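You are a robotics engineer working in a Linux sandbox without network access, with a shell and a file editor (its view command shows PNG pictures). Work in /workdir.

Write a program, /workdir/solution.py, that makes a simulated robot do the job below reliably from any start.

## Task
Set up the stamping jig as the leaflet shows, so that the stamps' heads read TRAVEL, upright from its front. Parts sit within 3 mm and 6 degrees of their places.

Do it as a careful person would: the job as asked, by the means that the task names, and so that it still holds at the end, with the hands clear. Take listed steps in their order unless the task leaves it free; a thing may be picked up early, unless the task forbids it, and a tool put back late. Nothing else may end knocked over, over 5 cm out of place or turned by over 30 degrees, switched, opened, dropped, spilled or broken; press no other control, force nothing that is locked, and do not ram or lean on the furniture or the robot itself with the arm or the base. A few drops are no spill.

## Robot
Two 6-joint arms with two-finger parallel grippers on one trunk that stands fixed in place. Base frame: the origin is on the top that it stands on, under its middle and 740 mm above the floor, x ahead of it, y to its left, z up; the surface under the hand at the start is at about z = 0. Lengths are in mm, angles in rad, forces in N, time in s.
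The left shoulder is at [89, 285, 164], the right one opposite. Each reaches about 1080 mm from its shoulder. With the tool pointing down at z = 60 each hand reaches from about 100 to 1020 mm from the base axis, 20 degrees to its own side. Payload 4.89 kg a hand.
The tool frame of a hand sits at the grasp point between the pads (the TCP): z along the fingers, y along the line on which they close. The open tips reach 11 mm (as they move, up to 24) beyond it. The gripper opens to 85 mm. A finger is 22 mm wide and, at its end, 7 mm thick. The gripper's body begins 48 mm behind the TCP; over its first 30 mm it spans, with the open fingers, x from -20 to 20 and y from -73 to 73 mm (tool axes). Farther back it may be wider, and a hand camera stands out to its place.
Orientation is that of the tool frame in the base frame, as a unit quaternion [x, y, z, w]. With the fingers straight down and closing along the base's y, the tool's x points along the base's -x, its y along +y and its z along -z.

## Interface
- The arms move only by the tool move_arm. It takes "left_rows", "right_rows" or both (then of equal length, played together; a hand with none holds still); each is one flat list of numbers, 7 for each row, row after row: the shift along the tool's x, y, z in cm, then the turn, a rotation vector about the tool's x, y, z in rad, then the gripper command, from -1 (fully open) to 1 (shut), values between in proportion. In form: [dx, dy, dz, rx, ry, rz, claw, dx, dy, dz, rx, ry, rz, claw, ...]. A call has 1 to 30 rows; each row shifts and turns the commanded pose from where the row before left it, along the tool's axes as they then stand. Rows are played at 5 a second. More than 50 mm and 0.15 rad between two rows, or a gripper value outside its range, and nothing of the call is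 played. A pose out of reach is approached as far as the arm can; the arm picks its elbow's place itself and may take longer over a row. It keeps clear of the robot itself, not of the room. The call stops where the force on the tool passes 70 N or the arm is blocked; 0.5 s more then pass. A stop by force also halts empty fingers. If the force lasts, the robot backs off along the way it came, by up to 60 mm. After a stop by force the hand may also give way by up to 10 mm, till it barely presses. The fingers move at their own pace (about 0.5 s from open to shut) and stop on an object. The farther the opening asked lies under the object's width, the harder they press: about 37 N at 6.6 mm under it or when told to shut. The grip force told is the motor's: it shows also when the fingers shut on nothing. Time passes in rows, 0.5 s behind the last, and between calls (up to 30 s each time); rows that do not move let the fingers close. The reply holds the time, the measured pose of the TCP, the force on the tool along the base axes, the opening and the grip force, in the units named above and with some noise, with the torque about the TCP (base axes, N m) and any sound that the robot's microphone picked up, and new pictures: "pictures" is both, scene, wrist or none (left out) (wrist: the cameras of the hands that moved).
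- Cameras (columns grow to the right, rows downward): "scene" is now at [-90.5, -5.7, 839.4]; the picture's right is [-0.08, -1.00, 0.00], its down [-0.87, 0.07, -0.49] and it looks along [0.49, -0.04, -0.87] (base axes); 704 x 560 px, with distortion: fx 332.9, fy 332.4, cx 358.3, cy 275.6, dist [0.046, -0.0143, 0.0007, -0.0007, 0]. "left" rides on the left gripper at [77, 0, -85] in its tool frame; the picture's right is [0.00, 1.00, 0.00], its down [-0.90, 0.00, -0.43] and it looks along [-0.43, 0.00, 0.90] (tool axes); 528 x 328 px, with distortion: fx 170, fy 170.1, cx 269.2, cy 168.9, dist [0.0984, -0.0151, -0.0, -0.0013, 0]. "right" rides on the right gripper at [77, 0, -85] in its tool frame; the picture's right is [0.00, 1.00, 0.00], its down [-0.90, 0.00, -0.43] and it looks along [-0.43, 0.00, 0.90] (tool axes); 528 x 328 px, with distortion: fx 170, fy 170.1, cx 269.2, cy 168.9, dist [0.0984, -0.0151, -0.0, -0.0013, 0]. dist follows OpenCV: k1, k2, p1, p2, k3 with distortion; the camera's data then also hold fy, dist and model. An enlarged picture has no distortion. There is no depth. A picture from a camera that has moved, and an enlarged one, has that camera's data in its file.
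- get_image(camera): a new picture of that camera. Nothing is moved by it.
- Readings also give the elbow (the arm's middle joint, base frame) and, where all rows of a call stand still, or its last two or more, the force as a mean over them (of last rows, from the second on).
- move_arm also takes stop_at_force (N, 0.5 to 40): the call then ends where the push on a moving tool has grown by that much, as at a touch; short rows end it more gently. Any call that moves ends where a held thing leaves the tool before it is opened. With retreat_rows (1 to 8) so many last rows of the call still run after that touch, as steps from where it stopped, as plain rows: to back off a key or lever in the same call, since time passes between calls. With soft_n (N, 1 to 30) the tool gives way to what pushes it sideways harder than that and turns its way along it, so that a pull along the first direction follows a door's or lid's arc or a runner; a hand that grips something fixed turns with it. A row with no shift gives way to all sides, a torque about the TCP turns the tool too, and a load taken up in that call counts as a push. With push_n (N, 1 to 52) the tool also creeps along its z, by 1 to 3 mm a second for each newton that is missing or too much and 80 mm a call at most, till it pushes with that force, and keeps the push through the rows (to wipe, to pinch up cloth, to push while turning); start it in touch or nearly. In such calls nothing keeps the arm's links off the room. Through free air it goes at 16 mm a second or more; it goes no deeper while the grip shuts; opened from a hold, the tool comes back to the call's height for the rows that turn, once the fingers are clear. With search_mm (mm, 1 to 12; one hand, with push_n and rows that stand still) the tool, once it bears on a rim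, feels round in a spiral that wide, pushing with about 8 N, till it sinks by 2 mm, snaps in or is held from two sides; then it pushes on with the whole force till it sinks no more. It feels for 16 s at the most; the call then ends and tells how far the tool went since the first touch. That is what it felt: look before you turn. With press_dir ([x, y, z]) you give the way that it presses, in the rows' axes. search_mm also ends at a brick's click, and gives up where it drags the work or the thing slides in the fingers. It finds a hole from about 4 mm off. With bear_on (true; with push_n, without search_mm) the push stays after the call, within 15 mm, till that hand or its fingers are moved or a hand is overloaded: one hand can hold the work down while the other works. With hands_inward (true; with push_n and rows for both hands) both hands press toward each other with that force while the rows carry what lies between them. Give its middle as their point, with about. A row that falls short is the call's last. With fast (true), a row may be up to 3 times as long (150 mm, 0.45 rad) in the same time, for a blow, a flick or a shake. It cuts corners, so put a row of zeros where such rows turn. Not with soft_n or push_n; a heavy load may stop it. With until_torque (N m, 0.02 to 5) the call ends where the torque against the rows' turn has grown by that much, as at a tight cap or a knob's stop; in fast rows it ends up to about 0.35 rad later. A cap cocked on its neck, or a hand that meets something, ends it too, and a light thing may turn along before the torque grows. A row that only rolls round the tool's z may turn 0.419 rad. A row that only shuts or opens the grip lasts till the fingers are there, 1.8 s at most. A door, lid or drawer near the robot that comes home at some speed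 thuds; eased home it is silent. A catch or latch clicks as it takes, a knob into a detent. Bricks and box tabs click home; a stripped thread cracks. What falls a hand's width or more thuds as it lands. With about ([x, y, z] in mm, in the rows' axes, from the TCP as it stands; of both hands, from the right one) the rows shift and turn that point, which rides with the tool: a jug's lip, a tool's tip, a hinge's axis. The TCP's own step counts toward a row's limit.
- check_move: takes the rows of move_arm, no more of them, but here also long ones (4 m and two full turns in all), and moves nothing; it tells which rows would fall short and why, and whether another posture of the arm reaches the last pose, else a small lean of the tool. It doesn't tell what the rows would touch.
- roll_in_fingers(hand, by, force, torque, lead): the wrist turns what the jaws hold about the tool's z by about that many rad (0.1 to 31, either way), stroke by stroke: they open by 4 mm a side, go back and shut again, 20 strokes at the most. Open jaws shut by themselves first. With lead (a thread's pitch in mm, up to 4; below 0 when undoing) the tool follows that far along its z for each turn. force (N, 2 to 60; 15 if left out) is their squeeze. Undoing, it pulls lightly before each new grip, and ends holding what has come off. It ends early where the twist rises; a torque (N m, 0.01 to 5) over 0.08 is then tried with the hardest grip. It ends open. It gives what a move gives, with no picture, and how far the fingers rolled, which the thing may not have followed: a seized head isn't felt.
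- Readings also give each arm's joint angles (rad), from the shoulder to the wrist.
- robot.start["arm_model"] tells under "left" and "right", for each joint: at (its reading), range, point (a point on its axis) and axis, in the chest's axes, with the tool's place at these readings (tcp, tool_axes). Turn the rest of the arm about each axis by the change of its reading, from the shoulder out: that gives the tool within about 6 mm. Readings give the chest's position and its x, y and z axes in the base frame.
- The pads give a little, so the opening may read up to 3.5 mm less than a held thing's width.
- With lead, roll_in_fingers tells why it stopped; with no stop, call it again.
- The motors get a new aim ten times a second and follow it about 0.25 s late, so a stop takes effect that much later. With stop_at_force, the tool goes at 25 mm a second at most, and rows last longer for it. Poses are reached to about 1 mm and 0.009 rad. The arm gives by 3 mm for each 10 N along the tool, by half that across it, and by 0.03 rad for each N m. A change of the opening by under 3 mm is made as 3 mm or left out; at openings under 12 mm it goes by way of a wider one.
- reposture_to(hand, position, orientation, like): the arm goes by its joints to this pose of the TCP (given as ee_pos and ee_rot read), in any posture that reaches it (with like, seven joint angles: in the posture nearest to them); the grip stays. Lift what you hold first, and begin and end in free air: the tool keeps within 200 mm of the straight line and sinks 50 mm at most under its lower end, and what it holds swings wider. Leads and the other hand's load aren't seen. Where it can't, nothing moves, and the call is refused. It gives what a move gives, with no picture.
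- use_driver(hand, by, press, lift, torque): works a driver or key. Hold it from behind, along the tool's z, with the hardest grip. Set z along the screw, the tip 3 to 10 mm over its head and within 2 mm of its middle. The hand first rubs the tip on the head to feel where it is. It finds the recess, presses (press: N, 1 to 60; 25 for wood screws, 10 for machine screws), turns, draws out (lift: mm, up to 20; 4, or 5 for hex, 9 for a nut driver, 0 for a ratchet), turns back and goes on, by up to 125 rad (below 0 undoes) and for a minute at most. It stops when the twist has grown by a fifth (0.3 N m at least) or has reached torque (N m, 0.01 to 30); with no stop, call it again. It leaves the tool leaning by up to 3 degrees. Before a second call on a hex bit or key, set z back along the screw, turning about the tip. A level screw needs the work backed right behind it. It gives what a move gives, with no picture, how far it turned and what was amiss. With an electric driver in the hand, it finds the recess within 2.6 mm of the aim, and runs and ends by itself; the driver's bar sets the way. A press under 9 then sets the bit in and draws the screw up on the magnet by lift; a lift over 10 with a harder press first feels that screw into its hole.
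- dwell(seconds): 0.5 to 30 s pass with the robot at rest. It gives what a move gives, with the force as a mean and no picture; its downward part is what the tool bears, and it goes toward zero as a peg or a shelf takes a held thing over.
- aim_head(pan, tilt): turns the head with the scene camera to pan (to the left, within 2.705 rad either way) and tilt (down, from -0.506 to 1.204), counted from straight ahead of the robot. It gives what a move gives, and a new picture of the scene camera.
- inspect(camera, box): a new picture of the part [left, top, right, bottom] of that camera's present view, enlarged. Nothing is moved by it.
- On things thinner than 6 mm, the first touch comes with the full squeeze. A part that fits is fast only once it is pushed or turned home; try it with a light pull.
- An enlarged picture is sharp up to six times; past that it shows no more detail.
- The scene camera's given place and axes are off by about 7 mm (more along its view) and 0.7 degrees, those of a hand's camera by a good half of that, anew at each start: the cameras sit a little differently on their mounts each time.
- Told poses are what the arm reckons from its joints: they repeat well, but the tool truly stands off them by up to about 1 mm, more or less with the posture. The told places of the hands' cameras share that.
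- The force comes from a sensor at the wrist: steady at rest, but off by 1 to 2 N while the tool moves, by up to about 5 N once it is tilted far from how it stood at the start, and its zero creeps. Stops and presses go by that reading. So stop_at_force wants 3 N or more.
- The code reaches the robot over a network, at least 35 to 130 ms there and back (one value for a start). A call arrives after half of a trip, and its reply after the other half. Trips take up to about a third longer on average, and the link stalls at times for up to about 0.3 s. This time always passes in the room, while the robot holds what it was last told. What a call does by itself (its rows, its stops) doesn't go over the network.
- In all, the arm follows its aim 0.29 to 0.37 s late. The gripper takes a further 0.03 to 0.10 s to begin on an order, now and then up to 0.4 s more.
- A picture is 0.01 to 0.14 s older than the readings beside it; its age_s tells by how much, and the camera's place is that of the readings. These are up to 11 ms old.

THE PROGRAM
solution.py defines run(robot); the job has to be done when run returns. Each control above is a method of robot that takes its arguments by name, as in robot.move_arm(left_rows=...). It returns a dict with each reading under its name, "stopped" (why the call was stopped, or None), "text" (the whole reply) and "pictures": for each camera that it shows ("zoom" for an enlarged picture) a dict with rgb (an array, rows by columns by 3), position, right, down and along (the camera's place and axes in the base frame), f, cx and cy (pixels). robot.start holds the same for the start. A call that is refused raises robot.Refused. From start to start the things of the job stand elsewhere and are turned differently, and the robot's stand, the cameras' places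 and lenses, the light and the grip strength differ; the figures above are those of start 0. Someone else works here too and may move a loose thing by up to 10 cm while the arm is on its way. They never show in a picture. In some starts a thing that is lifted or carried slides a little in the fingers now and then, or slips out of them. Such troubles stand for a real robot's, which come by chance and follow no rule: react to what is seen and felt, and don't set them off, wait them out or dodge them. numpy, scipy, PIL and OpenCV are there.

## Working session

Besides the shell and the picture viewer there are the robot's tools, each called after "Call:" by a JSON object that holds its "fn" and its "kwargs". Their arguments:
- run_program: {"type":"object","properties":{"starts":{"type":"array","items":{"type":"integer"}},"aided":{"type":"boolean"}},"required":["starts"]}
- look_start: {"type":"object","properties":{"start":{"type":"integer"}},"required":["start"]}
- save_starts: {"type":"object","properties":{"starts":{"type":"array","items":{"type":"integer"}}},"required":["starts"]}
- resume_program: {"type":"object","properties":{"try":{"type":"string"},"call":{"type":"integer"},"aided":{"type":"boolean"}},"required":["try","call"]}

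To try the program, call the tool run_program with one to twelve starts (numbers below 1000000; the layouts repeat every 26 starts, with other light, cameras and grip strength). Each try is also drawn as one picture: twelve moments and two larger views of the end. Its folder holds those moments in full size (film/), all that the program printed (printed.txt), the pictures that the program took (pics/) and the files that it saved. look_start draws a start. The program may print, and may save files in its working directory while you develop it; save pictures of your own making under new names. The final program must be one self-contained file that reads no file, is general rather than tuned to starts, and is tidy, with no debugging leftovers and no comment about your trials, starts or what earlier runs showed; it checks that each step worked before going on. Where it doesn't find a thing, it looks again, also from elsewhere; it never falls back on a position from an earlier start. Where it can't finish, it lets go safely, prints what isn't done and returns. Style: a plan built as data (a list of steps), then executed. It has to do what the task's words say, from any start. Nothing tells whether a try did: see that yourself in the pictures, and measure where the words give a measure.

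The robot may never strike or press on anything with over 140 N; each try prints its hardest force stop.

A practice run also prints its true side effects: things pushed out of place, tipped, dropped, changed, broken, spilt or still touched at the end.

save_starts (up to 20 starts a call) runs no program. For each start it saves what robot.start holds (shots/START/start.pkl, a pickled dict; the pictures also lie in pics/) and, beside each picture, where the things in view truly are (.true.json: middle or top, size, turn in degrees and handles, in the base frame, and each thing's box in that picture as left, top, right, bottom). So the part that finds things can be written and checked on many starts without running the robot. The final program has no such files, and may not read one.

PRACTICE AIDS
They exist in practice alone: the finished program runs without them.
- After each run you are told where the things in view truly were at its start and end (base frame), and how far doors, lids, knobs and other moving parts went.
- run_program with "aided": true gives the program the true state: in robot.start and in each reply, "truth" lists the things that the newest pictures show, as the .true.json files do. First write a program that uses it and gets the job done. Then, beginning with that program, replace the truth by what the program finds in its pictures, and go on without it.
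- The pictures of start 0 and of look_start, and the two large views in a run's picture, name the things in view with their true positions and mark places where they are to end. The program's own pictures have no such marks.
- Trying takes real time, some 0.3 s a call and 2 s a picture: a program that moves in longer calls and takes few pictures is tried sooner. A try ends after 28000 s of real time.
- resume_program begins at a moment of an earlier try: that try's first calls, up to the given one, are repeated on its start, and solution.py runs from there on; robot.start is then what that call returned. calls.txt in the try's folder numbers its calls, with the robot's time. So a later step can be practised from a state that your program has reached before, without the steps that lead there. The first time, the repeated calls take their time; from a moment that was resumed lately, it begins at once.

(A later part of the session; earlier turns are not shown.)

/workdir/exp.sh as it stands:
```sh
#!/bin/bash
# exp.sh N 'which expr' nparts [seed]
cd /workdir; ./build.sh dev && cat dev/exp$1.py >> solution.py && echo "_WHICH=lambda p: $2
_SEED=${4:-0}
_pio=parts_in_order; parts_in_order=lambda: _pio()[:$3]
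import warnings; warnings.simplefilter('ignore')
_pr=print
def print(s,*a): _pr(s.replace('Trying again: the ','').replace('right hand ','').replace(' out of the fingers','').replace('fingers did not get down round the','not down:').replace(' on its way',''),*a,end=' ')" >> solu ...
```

Call:
{"fn": "run_program", "kwargs": {"starts": [0,1,3,7,15,19], "aided": true}}

```text
start 0: the program ran to its end; ended at 655 s after 789 calls; force stops 0; side effects: none; picture: runs/047_start0/film.png
truly, at the start (base frame, mm): stamping jig middle [241.0, -8.0, 31.0], turned 140.0 degrees; long brass tag middle [225.0, -240.0, 20.0], turned -101.0 degrees; stamp guide middle [297.0, -254.0, 20.0], turned -101.0 degrees; letter e stamp middle [230.0, 257.0, 39.0], turned -90.0 degrees; letter a stamp middle [230.0, 181.0, 39.0], turned 0.0 degrees; letter l stamp middle [290.0, 257.0, 39.0], turned -90.0 degrees; letter r stamp middle [290.0, 219.0, 39.0], turned -180.0 degrees; letter v stamp middle [290.0, 181.0, 39.0], turned -90.0 degrees; letter t stamp middle [290.0, 143.0, 39.0], turned -90.0 degrees; stamping jig leaflet middle [484.0, -27.0, 133.0], turned -91.0 degrees; copper wire spool middle [575.0, 575.0, 24.0], turned 90.0 degrees; brass wire spool middle [560.0, 660.0, 24.0], turned 90.0 degrees; letter k stamp middle [230.0, 219.0, 39.0], turned -90.0 degrees; stamp rack middle [260.0, 200.0, 14.0], turned -90.0 degrees; duster middle [218.0, 499.0, 23.0], its own corners [[254.0, 523.0, 1.0], [197.0, 582.0, 1.0], [240.0, 588.0, 28.0], [169.0, 419.0, 1.0]], 18% lying open; jig parts board middle [262.0, -247.0, 10.0], turned -101.0 degrees
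truly, at the end (base frame, mm): stamping jig middle [241.0, -8.0, 31.0], turned 140.0 degrees; long brass tag middle [242.0, -8.0, 26.0], turned -40.0 degrees; stamp guide middle [241.0, -8.0, 44.0], turned -40.0 degrees; letter e stamp middle [221.0, 9.0, 62.0], turned 140.0 degrees; letter a stamp middle [247.0, -13.0, 62.0], turned 140.0 degrees; letter l stamp middle [208.0, 19.0, 62.0], turned 140.0 degrees; letter r stamp middle [261.0, -24.0, 62.0], turned 140.0 degrees; letter v stamp middle [234.0, -2.0, 62.0], turned 140.0 degrees; letter t stamp middle [274.0, -35.0, 62.0], turned 140.0 degrees; jig parts board middle [262.0, -247.0, 10.0], turned -101.0 degrees; stamping jig leaflet middle [484.0, -27.0, 133.0], turned -91.0 degrees; stamping block middle [550.0, -520.0, 15.0], turned -82.0 degrees
<tag 34/0.3> brass tag is out of reach. <jig 17/-0.3> <ide 100/0.3> stamp guide is no longer where it was seen. <jig 8/-0.1> <p T 8/-0.1> stamp T is no longer where it was seen. <jig 60/0.1> <p R 34/0.3> stamp R is no longer where it was seen. <jig 8/-0.0> <p A 100/0.1> stamp A is no longer where it was seen. <jig 8/0.0> <p V 4/0.3> stamp V is no longer where it was seen. <jig 60/-0.5> <p E 60/-0.5> stamp E is no longer where it was seen. <jig 100/0.1> <p L 4/0.1> <jig 60/0.0> The jig is set up and reads TRAVEL.

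start 1: the program ran to its end; ended at 732 s after 726 calls; force stops 0; side effects: none; picture: runs/047_start1/film.png
truly, at the start (base frame, mm): stamping jig middle [375.0, 110.0, 31.0], turned -35.0 degrees; long brass tag middle [325.0, -175.0, 20.0], turned -89.0 degrees; stamp guide middle [419.0, -241.0, 20.0], turned -108.0 degrees; letter e stamp middle [330.0, 357.0, 39.0], turned -90.0 degrees; letter a stamp middle [330.0, 281.0, 39.0], turned 0.0 degrees; letter l stamp middle [390.0, 357.0, 39.0], turned -90.0 degrees; letter r stamp middle [390.0, 319.0, 39.0], turned -180.0 degrees; letter v stamp middle [390.0, 281.0, 39.0], turned -90.0 degrees; letter t stamp middle [390.0, 243.0, 39.0], turned -90.0 degrees; stamping jig leaflet middle [591.0, 121.0, 133.0], turned -89.0 degrees; duster middle [318.0, 599.0, 23.0], its own corners [[354.0, 623.0, 1.0], [297.0, 682.0, 1.0], [340.0, 688.0, 28.0], [269.0, 519.0, 1.0]], 18% lying open; letter k stamp middle [330.0, 319.0, 39.0], turned -90.0 degrees; jig parts board middle [363.0, -174.0, 10.0], turned -89.0 degrees; stamp rack middle [360.0, 300.0, 14.0], turned -90.0 degrees; letter f stamp middle [330.0, 243.0, 39.0], turned -90.0 degrees; copper wire spool middle [675.0, 675.0, 24.0], turned 90.0 degrees
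truly, at the end (base frame, mm): stamping jig middle [375.0, 110.0, 31.0], turned -35.0 degrees; long brass tag middle [375.0, 110.0, 26.0], turned -35.0 degrees; stamp guide middle [375.0, 110.0, 44.0], turned -35.0 degrees; letter e stamp middle [396.0, 95.0, 62.0], turned -35.0 degrees; letter a stamp middle [368.0, 115.0, 62.0], turned -35.0 degrees; letter l stamp middle [409.0, 85.0, 62.0], turned -35.0 degrees; letter r stamp middle [355.0, 125.0, 62.0], turned -35.0 degrees; letter v stamp middle [382.0, 105.0, 62.0], turned -35.0 degrees; letter t stamp middle [340.0, 134.0, 62.0], turned -35.0 degrees; jig parts board middle [363.0, -174.0, 10.0], turned -89.0 degrees; stamping block middle [650.0, -420.0, 15.0], turned -82.0 degrees
<tag 8/0.3> brass tag is no longer where it was seen. <jig 8/-0.5> <ide 17/0.3> stamp guide is no longer where it was seen. <jig 60/-0.1> part slipped. <p T 17/-0.1> stamp T is no longer where it was seen. <jig 4/-0.5> <p R 8/0.5> stamp R is no longer where it was seen. <jig 4/0.0> <p A 100/0.0> stamp A is no longer where it was seen. <jig 4/0.1> <p V 8/0.5> stamp V is no longer where it was seen. <jig 4/0.0> <p E 60/0.1> stamp E is no longer where it was seen. <jig 8/0.5> <p L 17/-0.1> stamp L is no longer where it was seen. <jig 100/-0.1> The jig is set up and reads TRAVEL.

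start 3: the program ran to its end; ended at 686 s after 699 calls; force stops 0; side effects: none; picture: runs/047_start3/film.png
truly, at the start (base frame, mm): stamping jig middle [310.0, -20.0, 31.0], turned -90.0 degrees; long brass tag middle [273.0, -271.0, 20.0], turned -88.0 degrees; stamp guide middle [362.0, -240.0, 20.0], turned 124.0 degrees; letter e stamp middle [280.0, 257.0, 39.0], turned -90.0 degrees; letter a stamp middle [280.0, 181.0, 39.0], turned 0.0 degrees; letter l stamp middle [340.0, 257.0, 39.0], turned -90.0 degrees; letter r stamp middle [340.0, 219.0, 39.0], turned -180.0 degrees; letter v stamp middle [340.0, 181.0, 39.0], turned -90.0 degrees; letter t stamp middle [340.0, 143.0, 39.0], turned -90.0 degrees; stamping jig leaflet middle [570.0, -19.0, 133.0], turned -89.0 degrees; copper wire spool middle [625.0, 575.0, 24.0], turned 90.0 degrees; jig parts board middle [311.0, -269.0, 10.0], turned -88.0 degrees; brass wire spool middle [610.0, 660.0, 24.0], turned 90.0 degrees; stamping block middle [600.0, -520.0, 15.0], turned -82.0 degrees; letter k stamp middle [280.0, 219.0, 39.0], turned -90.0 degrees; stamp rack middle [310.0, 200.0, 14.0], turned -90.0 degrees
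truly, at the end (base frame, mm): stamping jig middle [310.0, -20.0, 31.0], turned -90.0 degrees; long brass tag middle [311.0, -20.0, 26.0], turned -90.0 degrees; stamp guide middle [310.0, -20.0, 44.0], turned -90.0 degrees; letter e stamp middle [310.0, -45.0, 62.0], turned -90.0 degrees; letter a stamp middle [310.0, -11.0, 62.0], turned -90.0 degrees; letter l stamp middle [310.0, -62.0, 62.0], turned -90.0 degrees; letter r stamp middle [310.0, 6.0, 62.0], turned -90.0 degrees; letter v stamp middle [310.0, -28.0, 62.0], turned -90.0 degrees; letter t stamp middle [310.0, 23.0, 62.0], turned -90.0 degrees; jig parts board middle [311.0, -269.0, 10.0], turned -88.0 degrees; stamping jig leaflet middle [570.0, -19.0, 133.0], turned -89.0 degrees
<tag 17/0.5> brass tag is no longer where it was seen. <jig 34/0.0> <ide 34/0.5> stamp guide is no longer where it was seen. <jig 100/0.3> <p T 34/-0.0> stamp T is no longer where it was seen. <jig 8/-0.0> <p R 34/-0.0> stamp R is no longer where it was seen. <jig 100/0.1> <p A 17/0.1> stamp A is no longer where it was seen. <jig 17/0.5> <p V 100/0.1> stamp V is no longer where it was seen. <jig 100/-0.3> <p E 60/0.5> stamp E is no longer where it was seen. <jig 100/0.0> <p L 34/-0.3> stamp L is no longer where it was seen. <jig 4/0.3> The jig is set up and reads TRAVEL.

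start 7: the program ran to its end; ended at 638 s after 667 calls; force stops 0; side effects: none; picture: runs/047_start7/film.png
truly, at the start (base frame, mm): stamping jig middle [310.0, 130.0, 31.0], turned -90.0 degrees; long brass tag middle [273.0, -116.0, 20.0], turned -90.0 degrees; stamp guide middle [347.0, -116.0, 20.0], turned -90.0 degrees; letter e stamp middle [280.0, 407.0, 39.0], turned -90.0 degrees; letter a stamp middle [280.0, 331.0, 39.0], turned 0.0 degrees; letter l stamp middle [340.0, 407.0, 39.0], turned -90.0 degrees; letter r stamp middle [340.0, 369.0, 39.0], turned -180.0 degrees; letter v stamp middle [340.0, 331.0, 39.0], turned -90.0 degrees; letter t stamp middle [340.0, 293.0, 39.0], turned -90.0 degrees; stamping jig leaflet middle [527.0, 84.0, 133.0], turned -96.0 degrees; letter k stamp middle [280.0, 369.0, 39.0], turned -90.0 degrees; stamp rack middle [310.0, 350.0, 14.0], turned -90.0 degrees; letter f stamp middle [280.0, 293.0, 39.0], turned -90.0 degrees; jig parts board middle [311.0, -116.0, 10.0], turned -90.0 degrees; duster middle [268.0, 649.0, 23.0], its own corners [[304.0, 673.0, 1.0], [247.0, 732.0, 1.0], [290.0, 738.0, 28.0], [219.0, 569.0, 1.0]], 18% lying open
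truly, at the end (base frame, mm): stamping jig middle [310.0, 130.0, 31.0], turned -90.0 degrees; stamp guide middle [309.0, 130.0, 44.0], turned -90.0 degrees; letter e stamp middle [310.0, 105.0, 62.0], turned -90.0 degrees; letter a stamp middle [310.0, 139.0, 62.0], turned -90.0 degrees; letter l stamp middle [309.0, 87.0, 62.0], turned -90.0 degrees; letter r stamp middle [309.0, 156.0, 62.0], turned -90.0 degrees; letter v stamp middle [309.0, 122.0, 62.0], turned -90.0 degrees; letter t stamp middle [309.0, 173.0, 62.0], turned -90.0 degrees; jig parts board middle [311.0, -116.0, 10.0], turned -90.0 degrees; stamping block middle [600.0, -370.0, 15.0], turned -82.0 degrees; rawhide mallet middle [507.0, -552.0, 19.0], turned -78.0 degrees
<tag 8/-0.3> brass tag is no longer where it was seen. <jig 4/-0.0> <ide 34/0.1> stamp guide is no longer where it was seen. <jig 100/0.1> <p T 60/-0.0> stamp T is no longer where it was seen. <jig 100/-0.3> <p R 60/0.5> stamp R is no longer where it was seen. <jig 100/-0.0> <p A 4/0.5> stamp A is no longer where it was seen. <jig 17/-0.0> <p V 100/-0.1> stamp V is no longer where it was seen. <jig 100/0.1> <p E 4/-0.3> stamp E is no longer where it was seen. <jig 100/-0.5> <p L 4/-0.1> stamp L is no longer where it was seen. <jig 8/0.5> The jig is set up and reads TRAVEL.

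start 15: the program ran to its end; ended at 708 s after 674 calls; force stops 0; side effects: none; picture: runs/047_start15/film.png
truly, at the start (base frame, mm): stamping jig middle [367.0, 26.0, 31.0], turned 177.0 degrees; long brass tag middle [335.0, -152.0, 20.0], turned -95.0 degrees; stamp guide middle [409.0, -159.0, 20.0], turned -95.0 degrees; letter e stamp middle [330.0, 359.0, 39.0], turned -92.0 degrees; letter a stamp middle [327.0, 283.0, 39.0], turned -2.0 degrees; letter l stamp middle [390.0, 357.0, 39.0], turned -92.0 degrees; letter r stamp middle [389.0, 319.0, 39.0], turned 178.0 degrees; letter v stamp middle [387.0, 281.0, 39.0], turned -92.0 degrees; letter t stamp middle [386.0, 243.0, 39.0], turned -92.0 degrees; stamping jig leaflet middle [595.0, -44.0, 133.0], turned -92.0 degrees; copper wire spool middle [675.0, 675.0, 24.0], turned 90.0 degrees; brass wire spool middle [660.0, 760.0, 24.0], turned 90.0 degrees; duster middle [318.0, 599.0, 23.0], its own corners [[354.0, 623.0, 1.0], [297.0, 682.0, 1.0], [340.0, 688.0, 28.0], [269.0, 519.0, 1.0]], 18% lying open; jig parts board middle [373.0, -155.0, 10.0], turned -95.0 degrees; letter k stamp middle [329.0, 321.0, 39.0], turned -92.0 degrees; stamp rack middle [358.0, 301.0, 14.0], turned -92.0 degrees
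truly, at the end (base frame, mm): stamping jig middle [367.0, 26.0, 31.0], turned 177.0 degrees; long brass tag middle [367.0, 26.0, 26.0], turned -4.0 degrees; stamp guide middle [367.0, 26.0, 44.0], turned 177.0 degrees; letter e stamp middle [341.0, 27.0, 62.0], turned 176.0 degrees; letter a stamp middle [376.0, 25.0, 62.0], turned 177.0 degrees; letter l stamp middle [325.0, 28.0, 62.0], turned 177.0 degrees; letter r stamp middle [393.0, 24.0, 62.0], turned 177.0 degrees; letter v stamp middle [359.0, 26.0, 62.0], turned 177.0 degrees; letter t stamp middle [409.0, 23.0, 62.0], turned 177.0 degrees; jig parts board middle [373.0, -155.0, 10.0], turned -95.0 degrees; stamping jig leaflet middle [595.0, -44.0, 133.0], turned -92.0 degrees; stamping block middle [650.0, -420.0, 15.0], turned -82.0 degrees
<tag 34/0.3> brass tag is no longer where it was seen. <jig 34/0.0> <ide 60/-0.1> stamp guide is no longer where it was seen. <jig 100/0.3> <p T 34/0.1> stamp T is no longer where it was seen. <jig 8/0.1> <p R 8/-0.1> <jig 60/0.5> <p A 100/0.1> stamp A is no longer where it was seen. <jig 17/-0.5> <p V 60/-0.3> stamp V is no longer where it was seen. <jig 17/-0.5> <p E 8/-0.5> stamp E is no longer where it was seen. <jig 4/0.5> <p L 17/-0.5> stamp L is no longer where it was seen. <jig 17/0.5> The jig is set up and reads TRAVEL.

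start 19: the program ran to its end; ended at 690 s after 698 calls; force stops 0; side effects: none; picture: runs/047_start19/film.png
truly, at the start (base frame, mm): stamping jig middle [365.0, 149.0, 31.0], turned -143.0 degrees; long brass tag middle [341.0, -90.0, 20.0], turned -98.0 degrees; stamp guide middle [414.0, -100.0, 20.0], turned -98.0 degrees; letter e stamp middle [330.0, 407.0, 39.0], turned -90.0 degrees; letter a stamp middle [330.0, 331.0, 39.0], turned 0.0 degrees; letter l stamp middle [390.0, 407.0, 39.0], turned -90.0 degrees; letter r stamp middle [390.0, 369.0, 39.0], turned -180.0 degrees; letter v stamp middle [390.0, 331.0, 39.0], turned -90.0 degrees; letter t stamp middle [390.0, 293.0, 39.0], turned -90.0 degrees; stamping jig leaflet middle [616.0, 98.0, 133.0], turned -86.0 degrees; jig parts board middle [378.0, -95.0, 10.0], turned -98.0 degrees; duster middle [318.0, 649.0, 23.0], its own corners [[354.0, 673.0, 1.0], [297.0, 732.0, 1.0], [340.0, 738.0, 28.0], [269.0, 569.0, 1.0]], 18% lying open; letter k stamp middle [330.0, 369.0, 39.0], turned -90.0 degrees; copper wire spool middle [675.0, 725.0, 24.0], turned 90.0 degrees; stamp rack middle [360.0, 350.0, 14.0], turned -90.0 degrees; letter f stamp middle [330.0, 293.0, 39.0], turned -90.0 degrees
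truly, at the end (base frame, mm): stamping jig middle [365.0, 149.0, 31.0], turned -143.0 degrees; long brass tag middle [365.0, 149.0, 26.0], turned -143.0 degrees; stamp guide middle [365.0, 149.0, 44.0], turned -143.0 degrees; letter e stamp middle [345.0, 133.0, 62.0], turned -143.0 degrees; letter a stamp middle [372.0, 153.0, 62.0], turned -143.0 degrees; letter l stamp middle [332.0, 123.0, 62.0], turned -142.0 degrees; letter r stamp middle [385.0, 164.0, 62.0], turned -143.0 degrees; letter v stamp middle [359.0, 143.0, 62.0], turned -143.0 degrees; letter t stamp middle [399.0, 174.0, 62.0], turned -143.0 degrees; jig parts board middle [378.0, -95.0, 10.0], turned -98.0 degrees; stamping block middle [650.0, -370.0, 15.0], turned -82.0 degrees
<tag 34/-0.0> brass tag is no longer where it was seen. <jig 4/-0.5> <ide 100/-0.5> stamp guide is no longer where it was seen. <jig 8/0.1> <p T 34/0.0> stamp T is no longer where it was seen. <jig 8/0.5> <p R 60/0.1> stamp R is no longer where it was seen. <jig 4/0.0> <p A 100/0.3> stamp A is no longer where it was seen. <jig 17/0.1> <p V 100/0.0> stamp V is no longer where it was seen. <jig 8/-0.0> <p E 8/-0.1> stamp E is no longer where it was seen. <jig 34/-0.5> <p L 4/-0.1> <jig 60/-0.5> The jig is set up and reads TRAVEL.
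```

```bash
cd /workdir; cat dev/exp5.py; ./exp.sh 5 'p.name in ("brass tag","stamp guide","stamp T","stamp A")' 5 7
```

```text
# practice only: lets each chosen part fall once, somewhere along its way to the jig
import random as _random
_go=Job.travel; _dropped=set(); _cur=[None]; _bos=Job.bring_over_seat
def _bos2(job,part):
    _cur[0]=part
    try: return _bos(job,part)
    finally: _cur[0]=None
Job.bring_over_seat=_bos2
def _travel2(job,tool):
    part,h=_cur[0],job.hand
    if part is None or part.name in _dropped or not _WHICH(part): return _go(job,tool)
    _dropped.add(part.name)
    rnd=_random.Random(int(h.lens['f']*1000)+sum(map(ord,part.name))+_SEED)
    rows=h.rows(job.route(tool),25,0.135); k=rnd.randint(3,len(rows)); say('EXP drop at',k,'of',len(rows))
    rows=rows[:k]+[r[:6]+[1-2*(h.opening+8)/85] for r in (rows[k:]+[[0]*7]*3)[:3]]
    h.play(rows); h.rest(); h.set_opening(0)
    say('EXP truth',[(t['name'],t['centre'],t['yaw'],t.get('tilt')) for t in h.robot.get_image(camera='right').get('truth',[]) if ('stamp' in t['name'] and t['name'][7:9]==part.letter.lower()+' ') or (not part.letter and part.name in t['name'])])
    job.check_hold()
Job.travel=_travel2
_inst=Job.install
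def _inst2(job,part):
    try: _inst(job,part)
    except Trouble as t:
        if not part.letter: raise
        print('GAVE UP',part.name,t); job.astray=None
Job.install=_inst2
```

Call:
{"fn": "run_program", "kwargs": {"starts": [2,4,5,8,10,12], "aided": true}}

```text
start 2: the program ran to its end; ended at 1597 s after 1539 calls; force stops 0; side effects: none; picture: runs/048_start2/film.png
truly, at the start (base frame, mm): stamping jig middle [260.0, 30.0, 31.0], turned -90.0 degrees; long brass tag middle [223.0, -211.0, 20.0], turned -98.0 degrees; stamp guide middle [297.0, -222.0, 20.0], turned -98.0 degrees; letter e stamp middle [230.0, 307.0, 39.0], turned -90.0 degrees; letter a stamp middle [230.0, 231.0, 39.0], turned 0.0 degrees; letter l stamp middle [290.0, 307.0, 39.0], turned -90.0 degrees; letter r stamp middle [290.0, 269.0, 39.0], turned -180.0 degrees; letter v stamp middle [290.0, 231.0, 39.0], turned -90.0 degrees; letter t stamp middle [290.0, 193.0, 39.0], turned -90.0 degrees; stamping jig leaflet middle [481.0, 80.0, 133.0], turned -89.0 degrees; copper wire spool middle [575.0, 625.0, 24.0], turned 90.0 degrees; brass wire spool middle [560.0, 710.0, 24.0], turned 90.0 degrees; jig parts board middle [261.0, -217.0, 10.0], turned -98.0 degrees; letter f stamp middle [230.0, 193.0, 39.0], turned -90.0 degrees; stamp rack middle [260.0, 250.0, 14.0], turned -90.0 degrees; letter k stamp middle [230.0, 269.0, 39.0], turned -90.0 degrees
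truly, at the end (base frame, mm): stamping jig middle [260.0, 30.0, 31.0], turned -90.0 degrees; long brass tag middle [262.0, 31.0, 28.0], turned -91.0 degrees; stamp guide middle [259.0, 30.0, 44.0], turned 90.0 degrees; letter e stamp middle [230.0, 307.0, 39.0], turned -90.0 degrees; letter a stamp middle [259.0, 38.0, 65.0], turned -90.0 degrees; letter l stamp middle [290.0, 307.0, 39.0], turned -90.0 degrees; letter r stamp middle [207.0, 36.0, 35.0], turned -90.0 degrees; letter v stamp middle [290.0, 231.0, 39.0], turned -90.0 degrees; letter t stamp middle [259.0, 54.0, 65.0], turned -90.0 degrees; jig parts board middle [262.0, -217.0, 10.0], turned -98.0 degrees; stamping block middle [550.0, -470.0, 15.0], turned -82.0 degrees
brass tag slipped. not down: brass tag. not down: brass tag. stamp guide slipped. stamp T slipped. stamp T does not sit in its place. stamp T does not sit in its place. stamp T does not sit in its place. stamp T does not sit in its place. stamp T does not sit in its place. stamp T does not sit in its place. stamp T does not sit in its place. stamp T does not sit in its place. stamp T does not sit in its place. stamp T came to 6 mm over its seat. stamp T came to 6 mm over its seat. stamp T came to 6 mm over its seat. stamp T came to 5 mm over its seat. stamp T came to 5 mm over its seat. stamp T came to 5 mm over its seat. stamp T came to 5 mm over its seat. stamp T came to 5 mm over its seat. GAVE UP stamp T the stamp T came to 5 mm over its seat stamp R does not sit in its place. met something. met something. met something. met something. met something. met something. met something. met something. met something. met something. met something. met something. met something. met something. met something. met something. GAVE UP stamp R the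 right hand met something on its way stamp R slipped. stamp A does not sit in its place. The jig is set up and reads TRAVEL.

start 4: the program ran to its end; ended at 2626 s after 2771 calls; force stops 0; side effects: none; picture: runs/048_start4/film.png
truly, at the start (base frame, mm): stamping jig middle [260.0, 80.0, 31.0], turned -90.0 degrees; long brass tag middle [228.0, -164.0, 20.0], turned -82.0 degrees; stamp guide middle [349.0, -148.0, 17.0], turned 106.0 degrees; letter e stamp middle [230.0, 357.0, 39.0], turned -90.0 degrees; letter a stamp middle [230.0, 281.0, 39.0], turned 0.0 degrees; letter l stamp middle [290.0, 357.0, 39.0], turned -90.0 degrees; letter r stamp middle [290.0, 319.0, 39.0], turned -180.0 degrees; letter v stamp middle [290.0, 281.0, 39.0], turned -90.0 degrees; letter t stamp middle [290.0, 243.0, 39.0], turned -90.0 degrees; stamping jig leaflet middle [516.0, 119.0, 133.0], turned -94.0 degrees; letter k stamp middle [230.0, 319.0, 39.0], turned -90.0 degrees; stamp rack middle [260.0, 300.0, 14.0], turned -90.0 degrees; duster middle [218.0, 599.0, 23.0], its own corners [[254.0, 623.0, 1.0], [197.0, 682.0, 1.0], [240.0, 688.0, 28.0], [169.0, 519.0, 1.0]], 18% lying open; copper wire spool middle [575.0, 675.0, 24.0], turned 90.0 degrees; letter f stamp middle [230.0, 243.0, 39.0], turned -90.0 degrees; brass wire spool middle [560.0, 760.0, 24.0], turned 90.0 degrees
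truly, at the end (base frame, mm): stamping jig middle [261.0, 80.0, 31.0], turned -90.0 degrees; long brass tag middle [261.0, 81.0, 26.0], turned -90.0 degrees; stamp guide middle [260.0, 80.0, 44.0], turned -90.0 degrees; letter e stamp middle [230.0, 357.0, 39.0], turned -90.0 degrees; letter a stamp middle [260.0, 89.0, 62.0], turned -90.0 degrees; letter l stamp middle [290.0, 357.0, 39.0], turned -90.0 degrees; letter r stamp middle [260.0, 106.0, 62.0], turned -90.0 degrees; letter v stamp middle [290.0, 281.0, 39.0], turned -90.0 degrees; letter t stamp middle [131.0, 275.0, 35.0], turned 90.0 degrees; jig parts board middle [266.0, -158.0, 10.0], turned -82.0 degrees; stamping block middle [550.0, -420.0, 15.0], turned -82.0 degrees; rawhide mallet middle [457.0, -602.0, 19.0], turned -78.0 degrees
brass tag slipped. not down: brass tag. not down: brass tag. stamp guide slipped. stamp guide is no longer where it was seen. stamp T slipped. met something. stamp T was not found. stamp T is no longer where it was seen. met something. met something. met something. stamp T was not found. GAVE UP stamp T the stamp T was not found stamp A slipped. not down: stamp A. not down: stamp A. not down: stamp A. The jig is set up and reads TRAVEL.

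start 5: the program ran to its end; ended at 1292 s after 1150 calls; force stops 0; side effects: none; picture: runs/048_start5/film.png
truly, at the start (base frame, mm): stamping jig middle [260.0, 30.0, 31.0], turned -90.0 degrees; long brass tag middle [220.0, -208.0, 20.0], turned -94.0 degrees; stamp guide middle [332.0, -288.0, 19.0], turned -61.0 degrees; letter e stamp middle [230.0, 310.0, 39.0], turned -91.0 degrees; letter a stamp middle [228.0, 234.0, 39.0], turned -1.0 degrees; letter l stamp middle [290.0, 308.0, 39.0], turned -91.0 degrees; letter r stamp middle [289.0, 270.0, 39.0], turned 179.0 degrees; letter v stamp middle [288.0, 232.0, 39.0], turned -91.0 degrees; letter t stamp middle [287.0, 194.0, 39.0], turned -91.0 degrees; stamping jig leaflet middle [469.0, 63.0, 133.0], turned -96.0 degrees; copper wire spool middle [575.0, 625.0, 24.0], turned 90.0 degrees; letter k stamp middle [229.0, 272.0, 39.0], turned -91.0 degrees; stamp rack middle [259.0, 252.0, 14.0], turned -91.0 degrees; letter f stamp middle [227.0, 196.0, 39.0], turned -91.0 degrees; brass wire spool middle [560.0, 710.0, 24.0], turned 90.0 degrees
truly, at the end (base frame, mm): stamping jig middle [260.0, 30.0, 31.0], turned -90.0 degrees; long brass tag middle [260.0, 29.0, 26.0], turned -90.0 degrees; stamp guide middle [260.0, 31.0, 44.0], turned -90.0 degrees; letter e stamp middle [230.0, 309.0, 39.0], turned -91.0 degrees; letter a stamp middle [260.0, 39.0, 62.0], turned -90.0 degrees; letter l stamp middle [290.0, 308.0, 39.0], turned -91.0 degrees; letter r stamp middle [260.0, 56.0, 62.0], turned -90.0 degrees; letter v stamp middle [288.0, 232.0, 39.0], turned -91.0 degrees; letter t stamp middle [260.0, 73.0, 62.0], turned -90.0 degrees; jig parts board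 middle [258.0, -211.0, 10.0], turned -94.0 degrees; stamping block middle [550.0, -470.0, 15.0], turned -82.0 degrees; stamping jig leaflet middle [469.0, 63.0, 133.0], turned -96.0 degrees
brass tag slipped. stamp guide slipped. met something. stamp guide is no longer where it was seen. part slipped. stamp T slipped. stamp T is no longer where it was seen. part slipped. stamp A slipped. not down: stamp A. not down: stamp A. The jig is set up and reads TRAVEL.

start 8: the program ran to its end; ended at 957 s after 855 calls; force stops 0; side effects: none; picture: runs/048_start8/film.png
truly, at the start (base frame, mm): stamping jig middle [300.0, -5.0, 31.0], turned 47.0 degrees; long brass tag middle [275.0, -270.0, 20.0], turned -89.0 degrees; stamp guide middle [372.0, -245.0, 20.0], turned 105.0 degrees; letter e stamp middle [280.0, 257.0, 39.0], turned -90.0 degrees; letter a stamp middle [280.0, 181.0, 39.0], turned 0.0 degrees; letter l stamp middle [340.0, 257.0, 39.0], turned -90.0 degrees; letter r stamp middle [340.0, 219.0, 39.0], turned -180.0 degrees; letter v stamp middle [340.0, 181.0, 39.0], turned -90.0 degrees; letter t stamp middle [340.0, 143.0, 39.0], turned -90.0 degrees; stamping jig leaflet middle [554.0, -39.0, 133.0], turned -90.0 degrees; letter k stamp middle [280.0, 219.0, 39.0], turned -90.0 degrees; stamp rack middle [310.0, 200.0, 14.0], turned -90.0 degrees; letter f stamp middle [280.0, 143.0, 39.0], turned -90.0 degrees; duster middle [268.0, 499.0, 23.0], its own corners [[304.0, 523.0, 1.0], [247.0, 582.0, 1.0], [290.0, 588.0, 28.0], [219.0, 419.0, 1.0]], 18% lying open; copper wire spool middle [625.0, 575.0, 24.0], turned 90.0 degrees; jig parts board middle [313.0, -269.0, 10.0], turned -89.0 degrees
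truly, at the end (base frame, mm): stamping jig middle [300.0, -5.0, 31.0], turned 47.0 degrees; long brass tag middle [300.0, -4.0, 28.0], turned -132.0 degrees; stamp guide middle [299.0, -5.0, 44.0], turned 47.0 degrees; letter e stamp middle [280.0, 257.0, 39.0], turned -90.0 degrees; letter a stamp middle [293.0, -12.0, 64.0], turned 47.0 degrees; letter l stamp middle [340.0, 257.0, 39.0], turned -90.0 degrees; letter r stamp middle [281.0, -24.0, 63.0], turned 47.0 degrees; letter v stamp middle [340.0, 181.0, 39.0], turned -90.0 degrees; letter t stamp middle [270.0, -37.0, 62.0], turned 47.0 degrees; jig parts board middle [314.0, -270.0, 10.0], turned -89.0 degrees; stamping jig leaflet middle [554.0, -39.0, 133.0], turned -90.0 degrees
brass tag slipped. not down: brass tag. not down: brass tag. stamp guide slipped. stamp guide is no longer where it was seen. stamp T slipped. stamp A slipped. The jig is set up and reads TRAVEL.

start 10: the program ran to its end; ended at 380 s after 351 calls; force stops 0; side effects: none; picture: runs/048_start10/film.png
truly, at the start (base frame, mm): stamping jig middle [318.0, -11.0, 31.0], turned 78.0 degrees; long brass tag middle [290.0, -243.0, 20.0], turned -94.0 degrees; stamp guide middle [364.0, -248.0, 20.0], turned -94.0 degrees; letter e stamp middle [288.0, 260.0, 39.0], turned -93.0 degrees; letter a stamp middle [284.0, 184.0, 39.0], turned -3.0 degrees; letter l stamp middle [348.0, 256.0, 39.0], turned -93.0 degrees; letter r stamp middle [346.0, 219.0, 39.0], turned 177.0 degrees; letter v stamp middle [343.0, 181.0, 39.0], turned -93.0 degrees; letter t stamp middle [341.0, 143.0, 39.0], turned -93.0 degrees; stamping jig leaflet middle [551.0, -56.0, 133.0], turned -90.0 degrees; copper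 wire spool middle [625.0, 575.0, 24.0], turned 90.0 degrees; brass wire spool middle [610.0, 660.0, 24.0], turned 90.0 degrees; jig parts board middle [328.0, -246.0, 10.0], turned -94.0 degrees
truly, at the end (base frame, mm): stamping jig middle [318.0, -11.0, 31.0], turned 78.0 degrees; long brass tag middle [270.0, -64.0, 10.0], turned -102.0 degrees; stamp guide middle [364.0, -248.0, 20.0], turned -94.0 degrees; letter e stamp middle [288.0, 260.0, 39.0], turned -93.0 degrees; letter a stamp middle [284.0, 184.0, 39.0], turned -3.0 degrees; letter l stamp middle [348.0, 256.0, 39.0], turned -93.0 degrees; letter r stamp middle [346.0, 219.0, 39.0], turned 177.0 degrees; letter v stamp middle [343.0, 181.0, 39.0], turned -93.0 degrees; letter t stamp middle [341.0, 143.0, 39.0], turned -93.0 degrees; jig parts board middle [328.0, -246.0, 10.0], turned -94.0 degrees; stamping jig leaflet middle [551.0, -56.0, 133.0], turned -90.0 degrees
brass tag slipped. not down: brass tag. not down: brass tag. brass tag was not found. brass tag was not found. Stopped: the brass tag was not found. Not done: put the brass tag in place; put the stamp guide in place; put the stamp T in place; put the stamp R in place; put the stamp A in place; check that the heads read TRAVEL; take the hands clear.

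start 12: the program ran to its end; ended at 1327 s after 1142 calls; force stops 0; side effects: none; picture: runs/048_start12/film.png
truly, at the start (base frame, mm): stamping jig middle [268.0, -15.0, 31.0], turned -177.0 degrees; long brass tag middle [224.0, -185.0, 20.0], turned -98.0 degrees; stamp guide middle [335.0, -266.0, 16.0], turned -105.0 degrees; letter e stamp middle [230.0, 307.0, 39.0], turned -90.0 degrees; letter a stamp middle [230.0, 231.0, 39.0], turned 0.0 degrees; letter l stamp middle [290.0, 307.0, 39.0], turned -90.0 degrees; letter r stamp middle [290.0, 269.0, 39.0], turned -180.0 degrees; letter v stamp middle [290.0, 231.0, 39.0], turned -90.0 degrees; letter t stamp middle [290.0, 193.0, 39.0], turned -90.0 degrees; stamping jig leaflet middle [522.0, 81.0, 133.0], turned -93.0 degrees; copper wire spool middle [575.0, 625.0, 24.0], turned 90.0 degrees; brass wire spool middle [560.0, 710.0, 24.0], turned 90.0 degrees; letter k stamp middle [230.0, 269.0, 39.0], turned -90.0 degrees; stamp rack middle [260.0, 250.0, 14.0], turned -90.0 degrees; duster middle [218.0, 550.0, 23.0], its own corners [[254.0, 573.0, 1.0], [197.0, 632.0, 1.0], [240.0, 638.0, 28.0], [169.0, 469.0, 1.0]], 18% lying open; letter f stamp middle [230.0, 193.0, 39.0], turned -90.0 degrees
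truly, at the end (base frame, mm): stamping jig middle [268.0, -14.0, 31.0], turned -177.0 degrees; long brass tag middle [268.0, -37.0, 17.0], turned 3.0 degrees; stamp guide middle [268.0, -14.0, 44.0], turned -177.0 degrees; letter e stamp middle [230.0, 307.0, 39.0], turned -90.0 degrees; letter a stamp middle [277.0, -13.0, 60.0], turned -177.0 degrees; letter l stamp middle [290.0, 307.0, 39.0], turned -90.0 degrees; letter r stamp middle [294.0, -13.0, 60.0], turned -177.0 degrees; letter v stamp middle [290.0, 231.0, 39.0], turned -90.0 degrees; letter t stamp middle [311.0, -11.0, 60.0], turned -177.0 degrees; jig parts board middle [261.0, -193.0, 10.0], turned -98.0 degrees; stamping block middle [550.0, -470.0, 15.0], turned -82.0 degrees
brass tag slipped. fell short. not down: brass tag. brass tag is no longer where it was seen. stamp guide slipped. stamp guide is not between the fingers. stamp guide is no longer where it was seen. stamp guide is no longer where it was seen. stamp T slipped. stamp A slipped. met something. The jig is set up and reads TRAVEL.
```

```bash
cd /workdir; ls runs | head -40 | tr '\n' ' '; ls runs/00*_start3; cat dev/sumr.py
```

```text
003_start3 004_start3 005_start3 006_start19 007_start2 008_start17 009_start17 010_start2 011_start0 011_start1 011_start3 011_start4 012_start0 012_start3 013_start0 013_start3 014_start1 014_start12 014_start19 014_start24 014_start25 014_start4 014_start5 014_start9 015_start2 015_start6 016_start2 016_start6 017_start0 018_start2 018_start6 019_start2 019_start6 020_start2 021_start2 022_start2 023_start2 024_start2 025_start10 025_start11 runs/003_start3:
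pics

runs/004_start3:
calls.txt
film
film.png
pics
printed.txt
solution.py
z_board.png
z_jig.png
z_l1.png
z_l2.png
z_l3.png
z_l4.png
z_l5.png
z_l6.png
z_l7.png
z_l_all.png
z_rack.png

runs/005_start3:
a_0.png
a_1.png
a_2.png
a_full.png
b_0.png
b_1.png
b_full.png
c_0.png
c_full.png
calls.txt
d_0.png
d_full.png
e_0.png
e_1.png
e_full.png
film
film.png
pics
printed.txt
solution.py
import sys,glob,re
for pat in sys.argv[1:]:
  for d in sorted(glob.glob('/workdir/runs/%s*'%pat)):
    print('==',d.split('/')[-1])
    line='';t=''
    for l in open(d+'/trace.txt'):
        prev=t;t=l[7:].strip()
        if t.startswith('> install'): print(line); line=l[:6].strip()+' '+t[11:-1].replace('stamp ','').replace('brass ','')+':'
        elif t.startswith('learn_mount'): line+=' cal '+re.sub(r'.* s=(\S+) n=\d+ ',r's=\1 ',t)
        elif t.startswith('front_side'): line+=' front '+t.split('->')[1]
        elif t.startswith('settle_on'): line+=' f'+re.search(r's=(\S+)',t)[1][1:]
        elif t.startswith('measure_grip'):
            m=re.search(r'-> (\S+) \[(.*) \| \S+ (\S+) \S+\]',t); line+=' g(%s)[%s p%s]'%(last,m[2],m[3])
        elif t.startswith('refine'): last=max(re.search(r's=(\S+)',t)[1],last if prev.startswith('refine') else '0'); lastn=re.search(r'n=(\S+)',t)[1]
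        elif t.startswith('measure_jig'): line+=' J%s/%s%s'%(last,lastn,'' if 'True' in t else ' MOVED')
        elif t.startswith('sink'):
            m=re.search(r'-> (\S+) \[\S+ \S+ (\S+) .*F=\[(.*)\]',t); F=[float(x) for x in m[3].split()]
            line+=' %s%s/%.0f'%('T' if m[1]=='True' else 'v',m[2],(F[0]**2+F[1]**2)**.5)
        elif t.startswith('!'): line+='' if t.split(None,2)[2][:30] in line[-200:] else ' <<'+t[:90]+'>>'
        elif t.startswith('SOUND'): line+=' <<'+t[:70]+'>>'
        elif t.startswith('STOPPED') and 'as much as' not in t: line+=' <<'+t[:100]+'>>'
    print(line)
```

```bash
cd /workdir; cat dev/tr2.sh; for s in 12 8 2; do echo "=== $s"; grep -nE "install|EXP|^.{7} *!|looks_seated|is_seated|SOUND|STOPPED" runs/048_start$s/trace.txt | grep -v "as much as" | cut -c1-220 | head -40; done
```

```text
#!/bin/bash
# tr2.sh RUN FROM TO : very compact trace
grep "> pick\|! pick\|sink\|STOPPED\|> drag\|drag_clear \|EXP\|> make_room\|SOUND\|measure_grip\|> lay_aside\|! set_down\|! put\|> put\|! drag\|not found\|top_side  *->\|bevel" /workdir/runs/$1*/trace.txt | awk -v a=$2 -v b=$3 '$1>=a && $1<=b' | sed 's/stopped in row//; s/; the commanded pose.*\( \[[^]]*\] \[[^]]*\] [0-9.]*\)$/\1/; s/(right hand)//; s/  */ /g; s/the right hand did not get there//; s/the force on the tool changed by as much as was asked/force/; s/(v[0-9, v]*)//; s/ F=.*//; s/(stamp [A-Z], //' | grep -v "STOPPED.*force.*" | cut -c1-${4:-120}
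=== 12
27:  46.2 > install (brass tag)
53:  85.7     EXP drop at 19 of 21
54:  91.0     SOUND heard: thud
56:  93.3     EXP truth [('long brass tag', [265.0, 47.0, 1.0], -7.0, 180)]
57:  93.3   ! put the brass tag slipped out of the fingers
82: 135.0     SOUND right hand out of reach, approached as far as the arm can: row 12 (row 12: the arm would meet the robot's body; short by 5.0 mm and 0.0 rad)
83: 135.0   ! pick the right hand fell short
104: 178.9   ! pick the fingers did not get down round the brass tag
133: 245.9   ! pick the brass tag is no longer where it was seen
172: 310.5   > is_seated (brass tag)
174: 310.5   is_seated  -> True 
175: 310.5 > install (stamp guide)
201: 341.3     EXP drop at 15 of 22
203: 348.3     EXP truth [('stamp guide', [281.0, -60.0, 18.0], 2.0, 130)]
204: 348.3   ! put the stamp guide slipped out of the fingers
239: 413.3     ! pick the stamp guide is not between the fingers
240: 413.3   ! tip_upright the stamp guide is not between the fingers
263: 454.6     ! pick the stamp guide is no longer where it was seen
264: 454.6   ! tip_upright the stamp guide is no longer where it was seen
286: 494.1     ! pick the stamp guide is no longer where it was seen
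287: 494.1   ! tip_upright the stamp guide is no longer where it was seen
446: 792.1   > is_seated (stamp guide)
448: 792.1   is_seated  -> True 
449: 792.1 > install (stamp T)
463: 821.9     EXP drop at 9 of 16
464: 825.2     SOUND heard: thud
466: 827.6     EXP truth [('letter t stamp', [333.0, 81.0, 6.0], -137.0, 90)]
467: 827.6   ! put the stamp T slipped out of the fingers
595:1013.3   > is_seated (stamp T)
597:1013.3   is_seated  -> True 
598:1013.3 > install (stamp R)
624:1054.4   > is_seated (stamp R)
626:1054.4   is_seated  -> True 
627:1054.4 > install (stamp A)
639:1072.0     EXP drop at 23 of 29
640:1078.1     SOUND heard: thud
642:1080.5     EXP truth [('letter a stamp', [263.0, 113.0, 6.0], -168.0, 90)]
643:1080.5   ! put the stamp A slipped out of the fingers
687:1126.1     ! pick the right hand met something on its way
688:1126.1   ! stand_up the right hand met something on its way
=== 8
30:  48.2 > install (brass tag)
56:  80.6     EXP drop at 12 of 18
58:  86.8     EXP truth [('long brass tag', [309.0, -76.0, 1.0], -124.0, 0)]
59:  86.8   ! put the brass tag slipped out of the fingers
85: 129.7   ! pick the fingers did not get down round the brass tag
106: 161.1   ! pick the fingers did not get down round the brass tag
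155: 258.6   > is_seated (brass tag)
157: 258.6   is_seated  -> True 
158: 258.6 > install (stamp guide)
184: 288.7     EXP drop at 15 of 23
186: 295.5     EXP truth [('stamp guide', [305.0, -92.0, 14.0], -141.0, 90)]
187: 295.5   ! put the stamp guide slipped out of the fingers
217: 344.5     ! pick the stamp guide is no longer where it was seen
218: 344.5   ! tip_upright the stamp guide is no longer where it was seen
299: 473.7   > is_seated (stamp guide)
301: 473.7   is_seated  -> True 
302: 473.7 > install (stamp T)
316: 494.9     EXP drop at 15 of 22
317: 499.3     SOUND heard: thud
319: 501.7     EXP truth [('letter t stamp', [218.0, 26.0, 6.0], 137.0, 90)]
320: 501.7   ! put the stamp T slipped out of the fingers
447: 683.5   > is_seated (stamp T)
449: 683.5   is_seated  -> True 
450: 683.5 > install (stamp R)
475: 725.5   > is_seated (stamp R)
477: 725.5   is_seated  -> True 
478: 725.5 > install (stamp A)
490: 747.0     EXP drop at 6 of 11
491: 749.7     SOUND heard: thud
493: 752.1     EXP truth [('letter a stamp', [268.0, 91.0, 20.0], 3.0, 63)]
494: 752.1   ! put the stamp A slipped out of the fingers
638: 946.6   > is_seated (stamp A)
640: 946.6   is_seated  -> True 
646: 953.1   > is_seated (stamp T)
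648: 953.1   is_seated  -> True 
649: 953.1   > is_seated (stamp R)
651: 953.1   is_seated  -> True 
652: 953.1   > is_seated (stamp A)
654: 953.1   is_seated  -> True 
=== 2
27:  47.0 > install (brass tag)
53:  80.2     EXP drop at 11 of 16
54:  84.0     SOUND heard: thud
56:  86.4     EXP truth [('long brass tag', [203.0, -35.0, 6.0], -89.0, 176)]
57:  86.4   ! put the brass tag slipped out of the fingers
79: 128.6   ! pick the fingers did not get down round the brass tag
96: 160.6       SOUND right hand out of reach, approached as far as the arm can: row 1 (row 1: the arm would meet the robot's body; short by 0.0 mm and 0.07 rad)
97: 162.6       SOUND right hand out of reach, approached as far as the arm can: row 1 (row 1: the arm would meet the robot's body; short by 0.0 mm and 0.07 rad)
98: 164.6       SOUND right hand out of reach, approached as far as the arm can: row 1 (row 1: the arm would meet the robot's body; short by 0.0 mm and 0.07 rad)
99: 166.6       SOUND right hand out of reach, approached as far as the arm can: row 1 (row 1: the arm would meet the robot's body; short by 0.0 mm and 0.07 rad)
103: 170.4   ! pick the fingers did not get down round the brass tag
153: 270.0   > is_seated (brass tag)
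155: 270.0   is_seated  -> True 
156: 270.0 > install (stamp guide)
182: 300.3     EXP drop at 9 of 17
184: 306.1     EXP truth [('stamp guide', [326.0, -86.0, 18.0], -116.0, 175)]
185: 306.1   ! put the stamp guide slipped out of the fingers
302: 542.6   > is_seated (stamp guide)
304: 542.6   is_seated  -> True 
305: 542.6 > install (stamp T)
319: 568.8     EXP drop at 9 of 10
320: 572.3     SOUND heard: thud
322: 574.7     EXP truth [('letter t stamp', [208.0, 69.0, 35.0], -91.0, 0)]
323: 574.7   ! put the stamp T slipped out of the fingers
369: 624.7   > is_seated (stamp T)
372: 627.3   is_seated  -> False 
390: 637.0   > is_seated (stamp T)
393: 640.0   is_seated  -> False 
424: 681.7   > is_seated (stamp T)
427: 684.3   is_seated  -> False 
445: 694.1   > is_seated (stamp T)
448: 697.1   is_seated  -> False 
474: 732.6   > is_seated (stamp T)
477: 735.3   is_seated  -> False 
495: 745.1   > is_seated (stamp T)
498: 748.1   is_seated  -> False 
524: 785.3   > is_seated (stamp T)
527: 787.9   is_seated  -> False 
545: 797.8   > is_seated (stamp T)
548: 800.8   is_seated  -> False 
```

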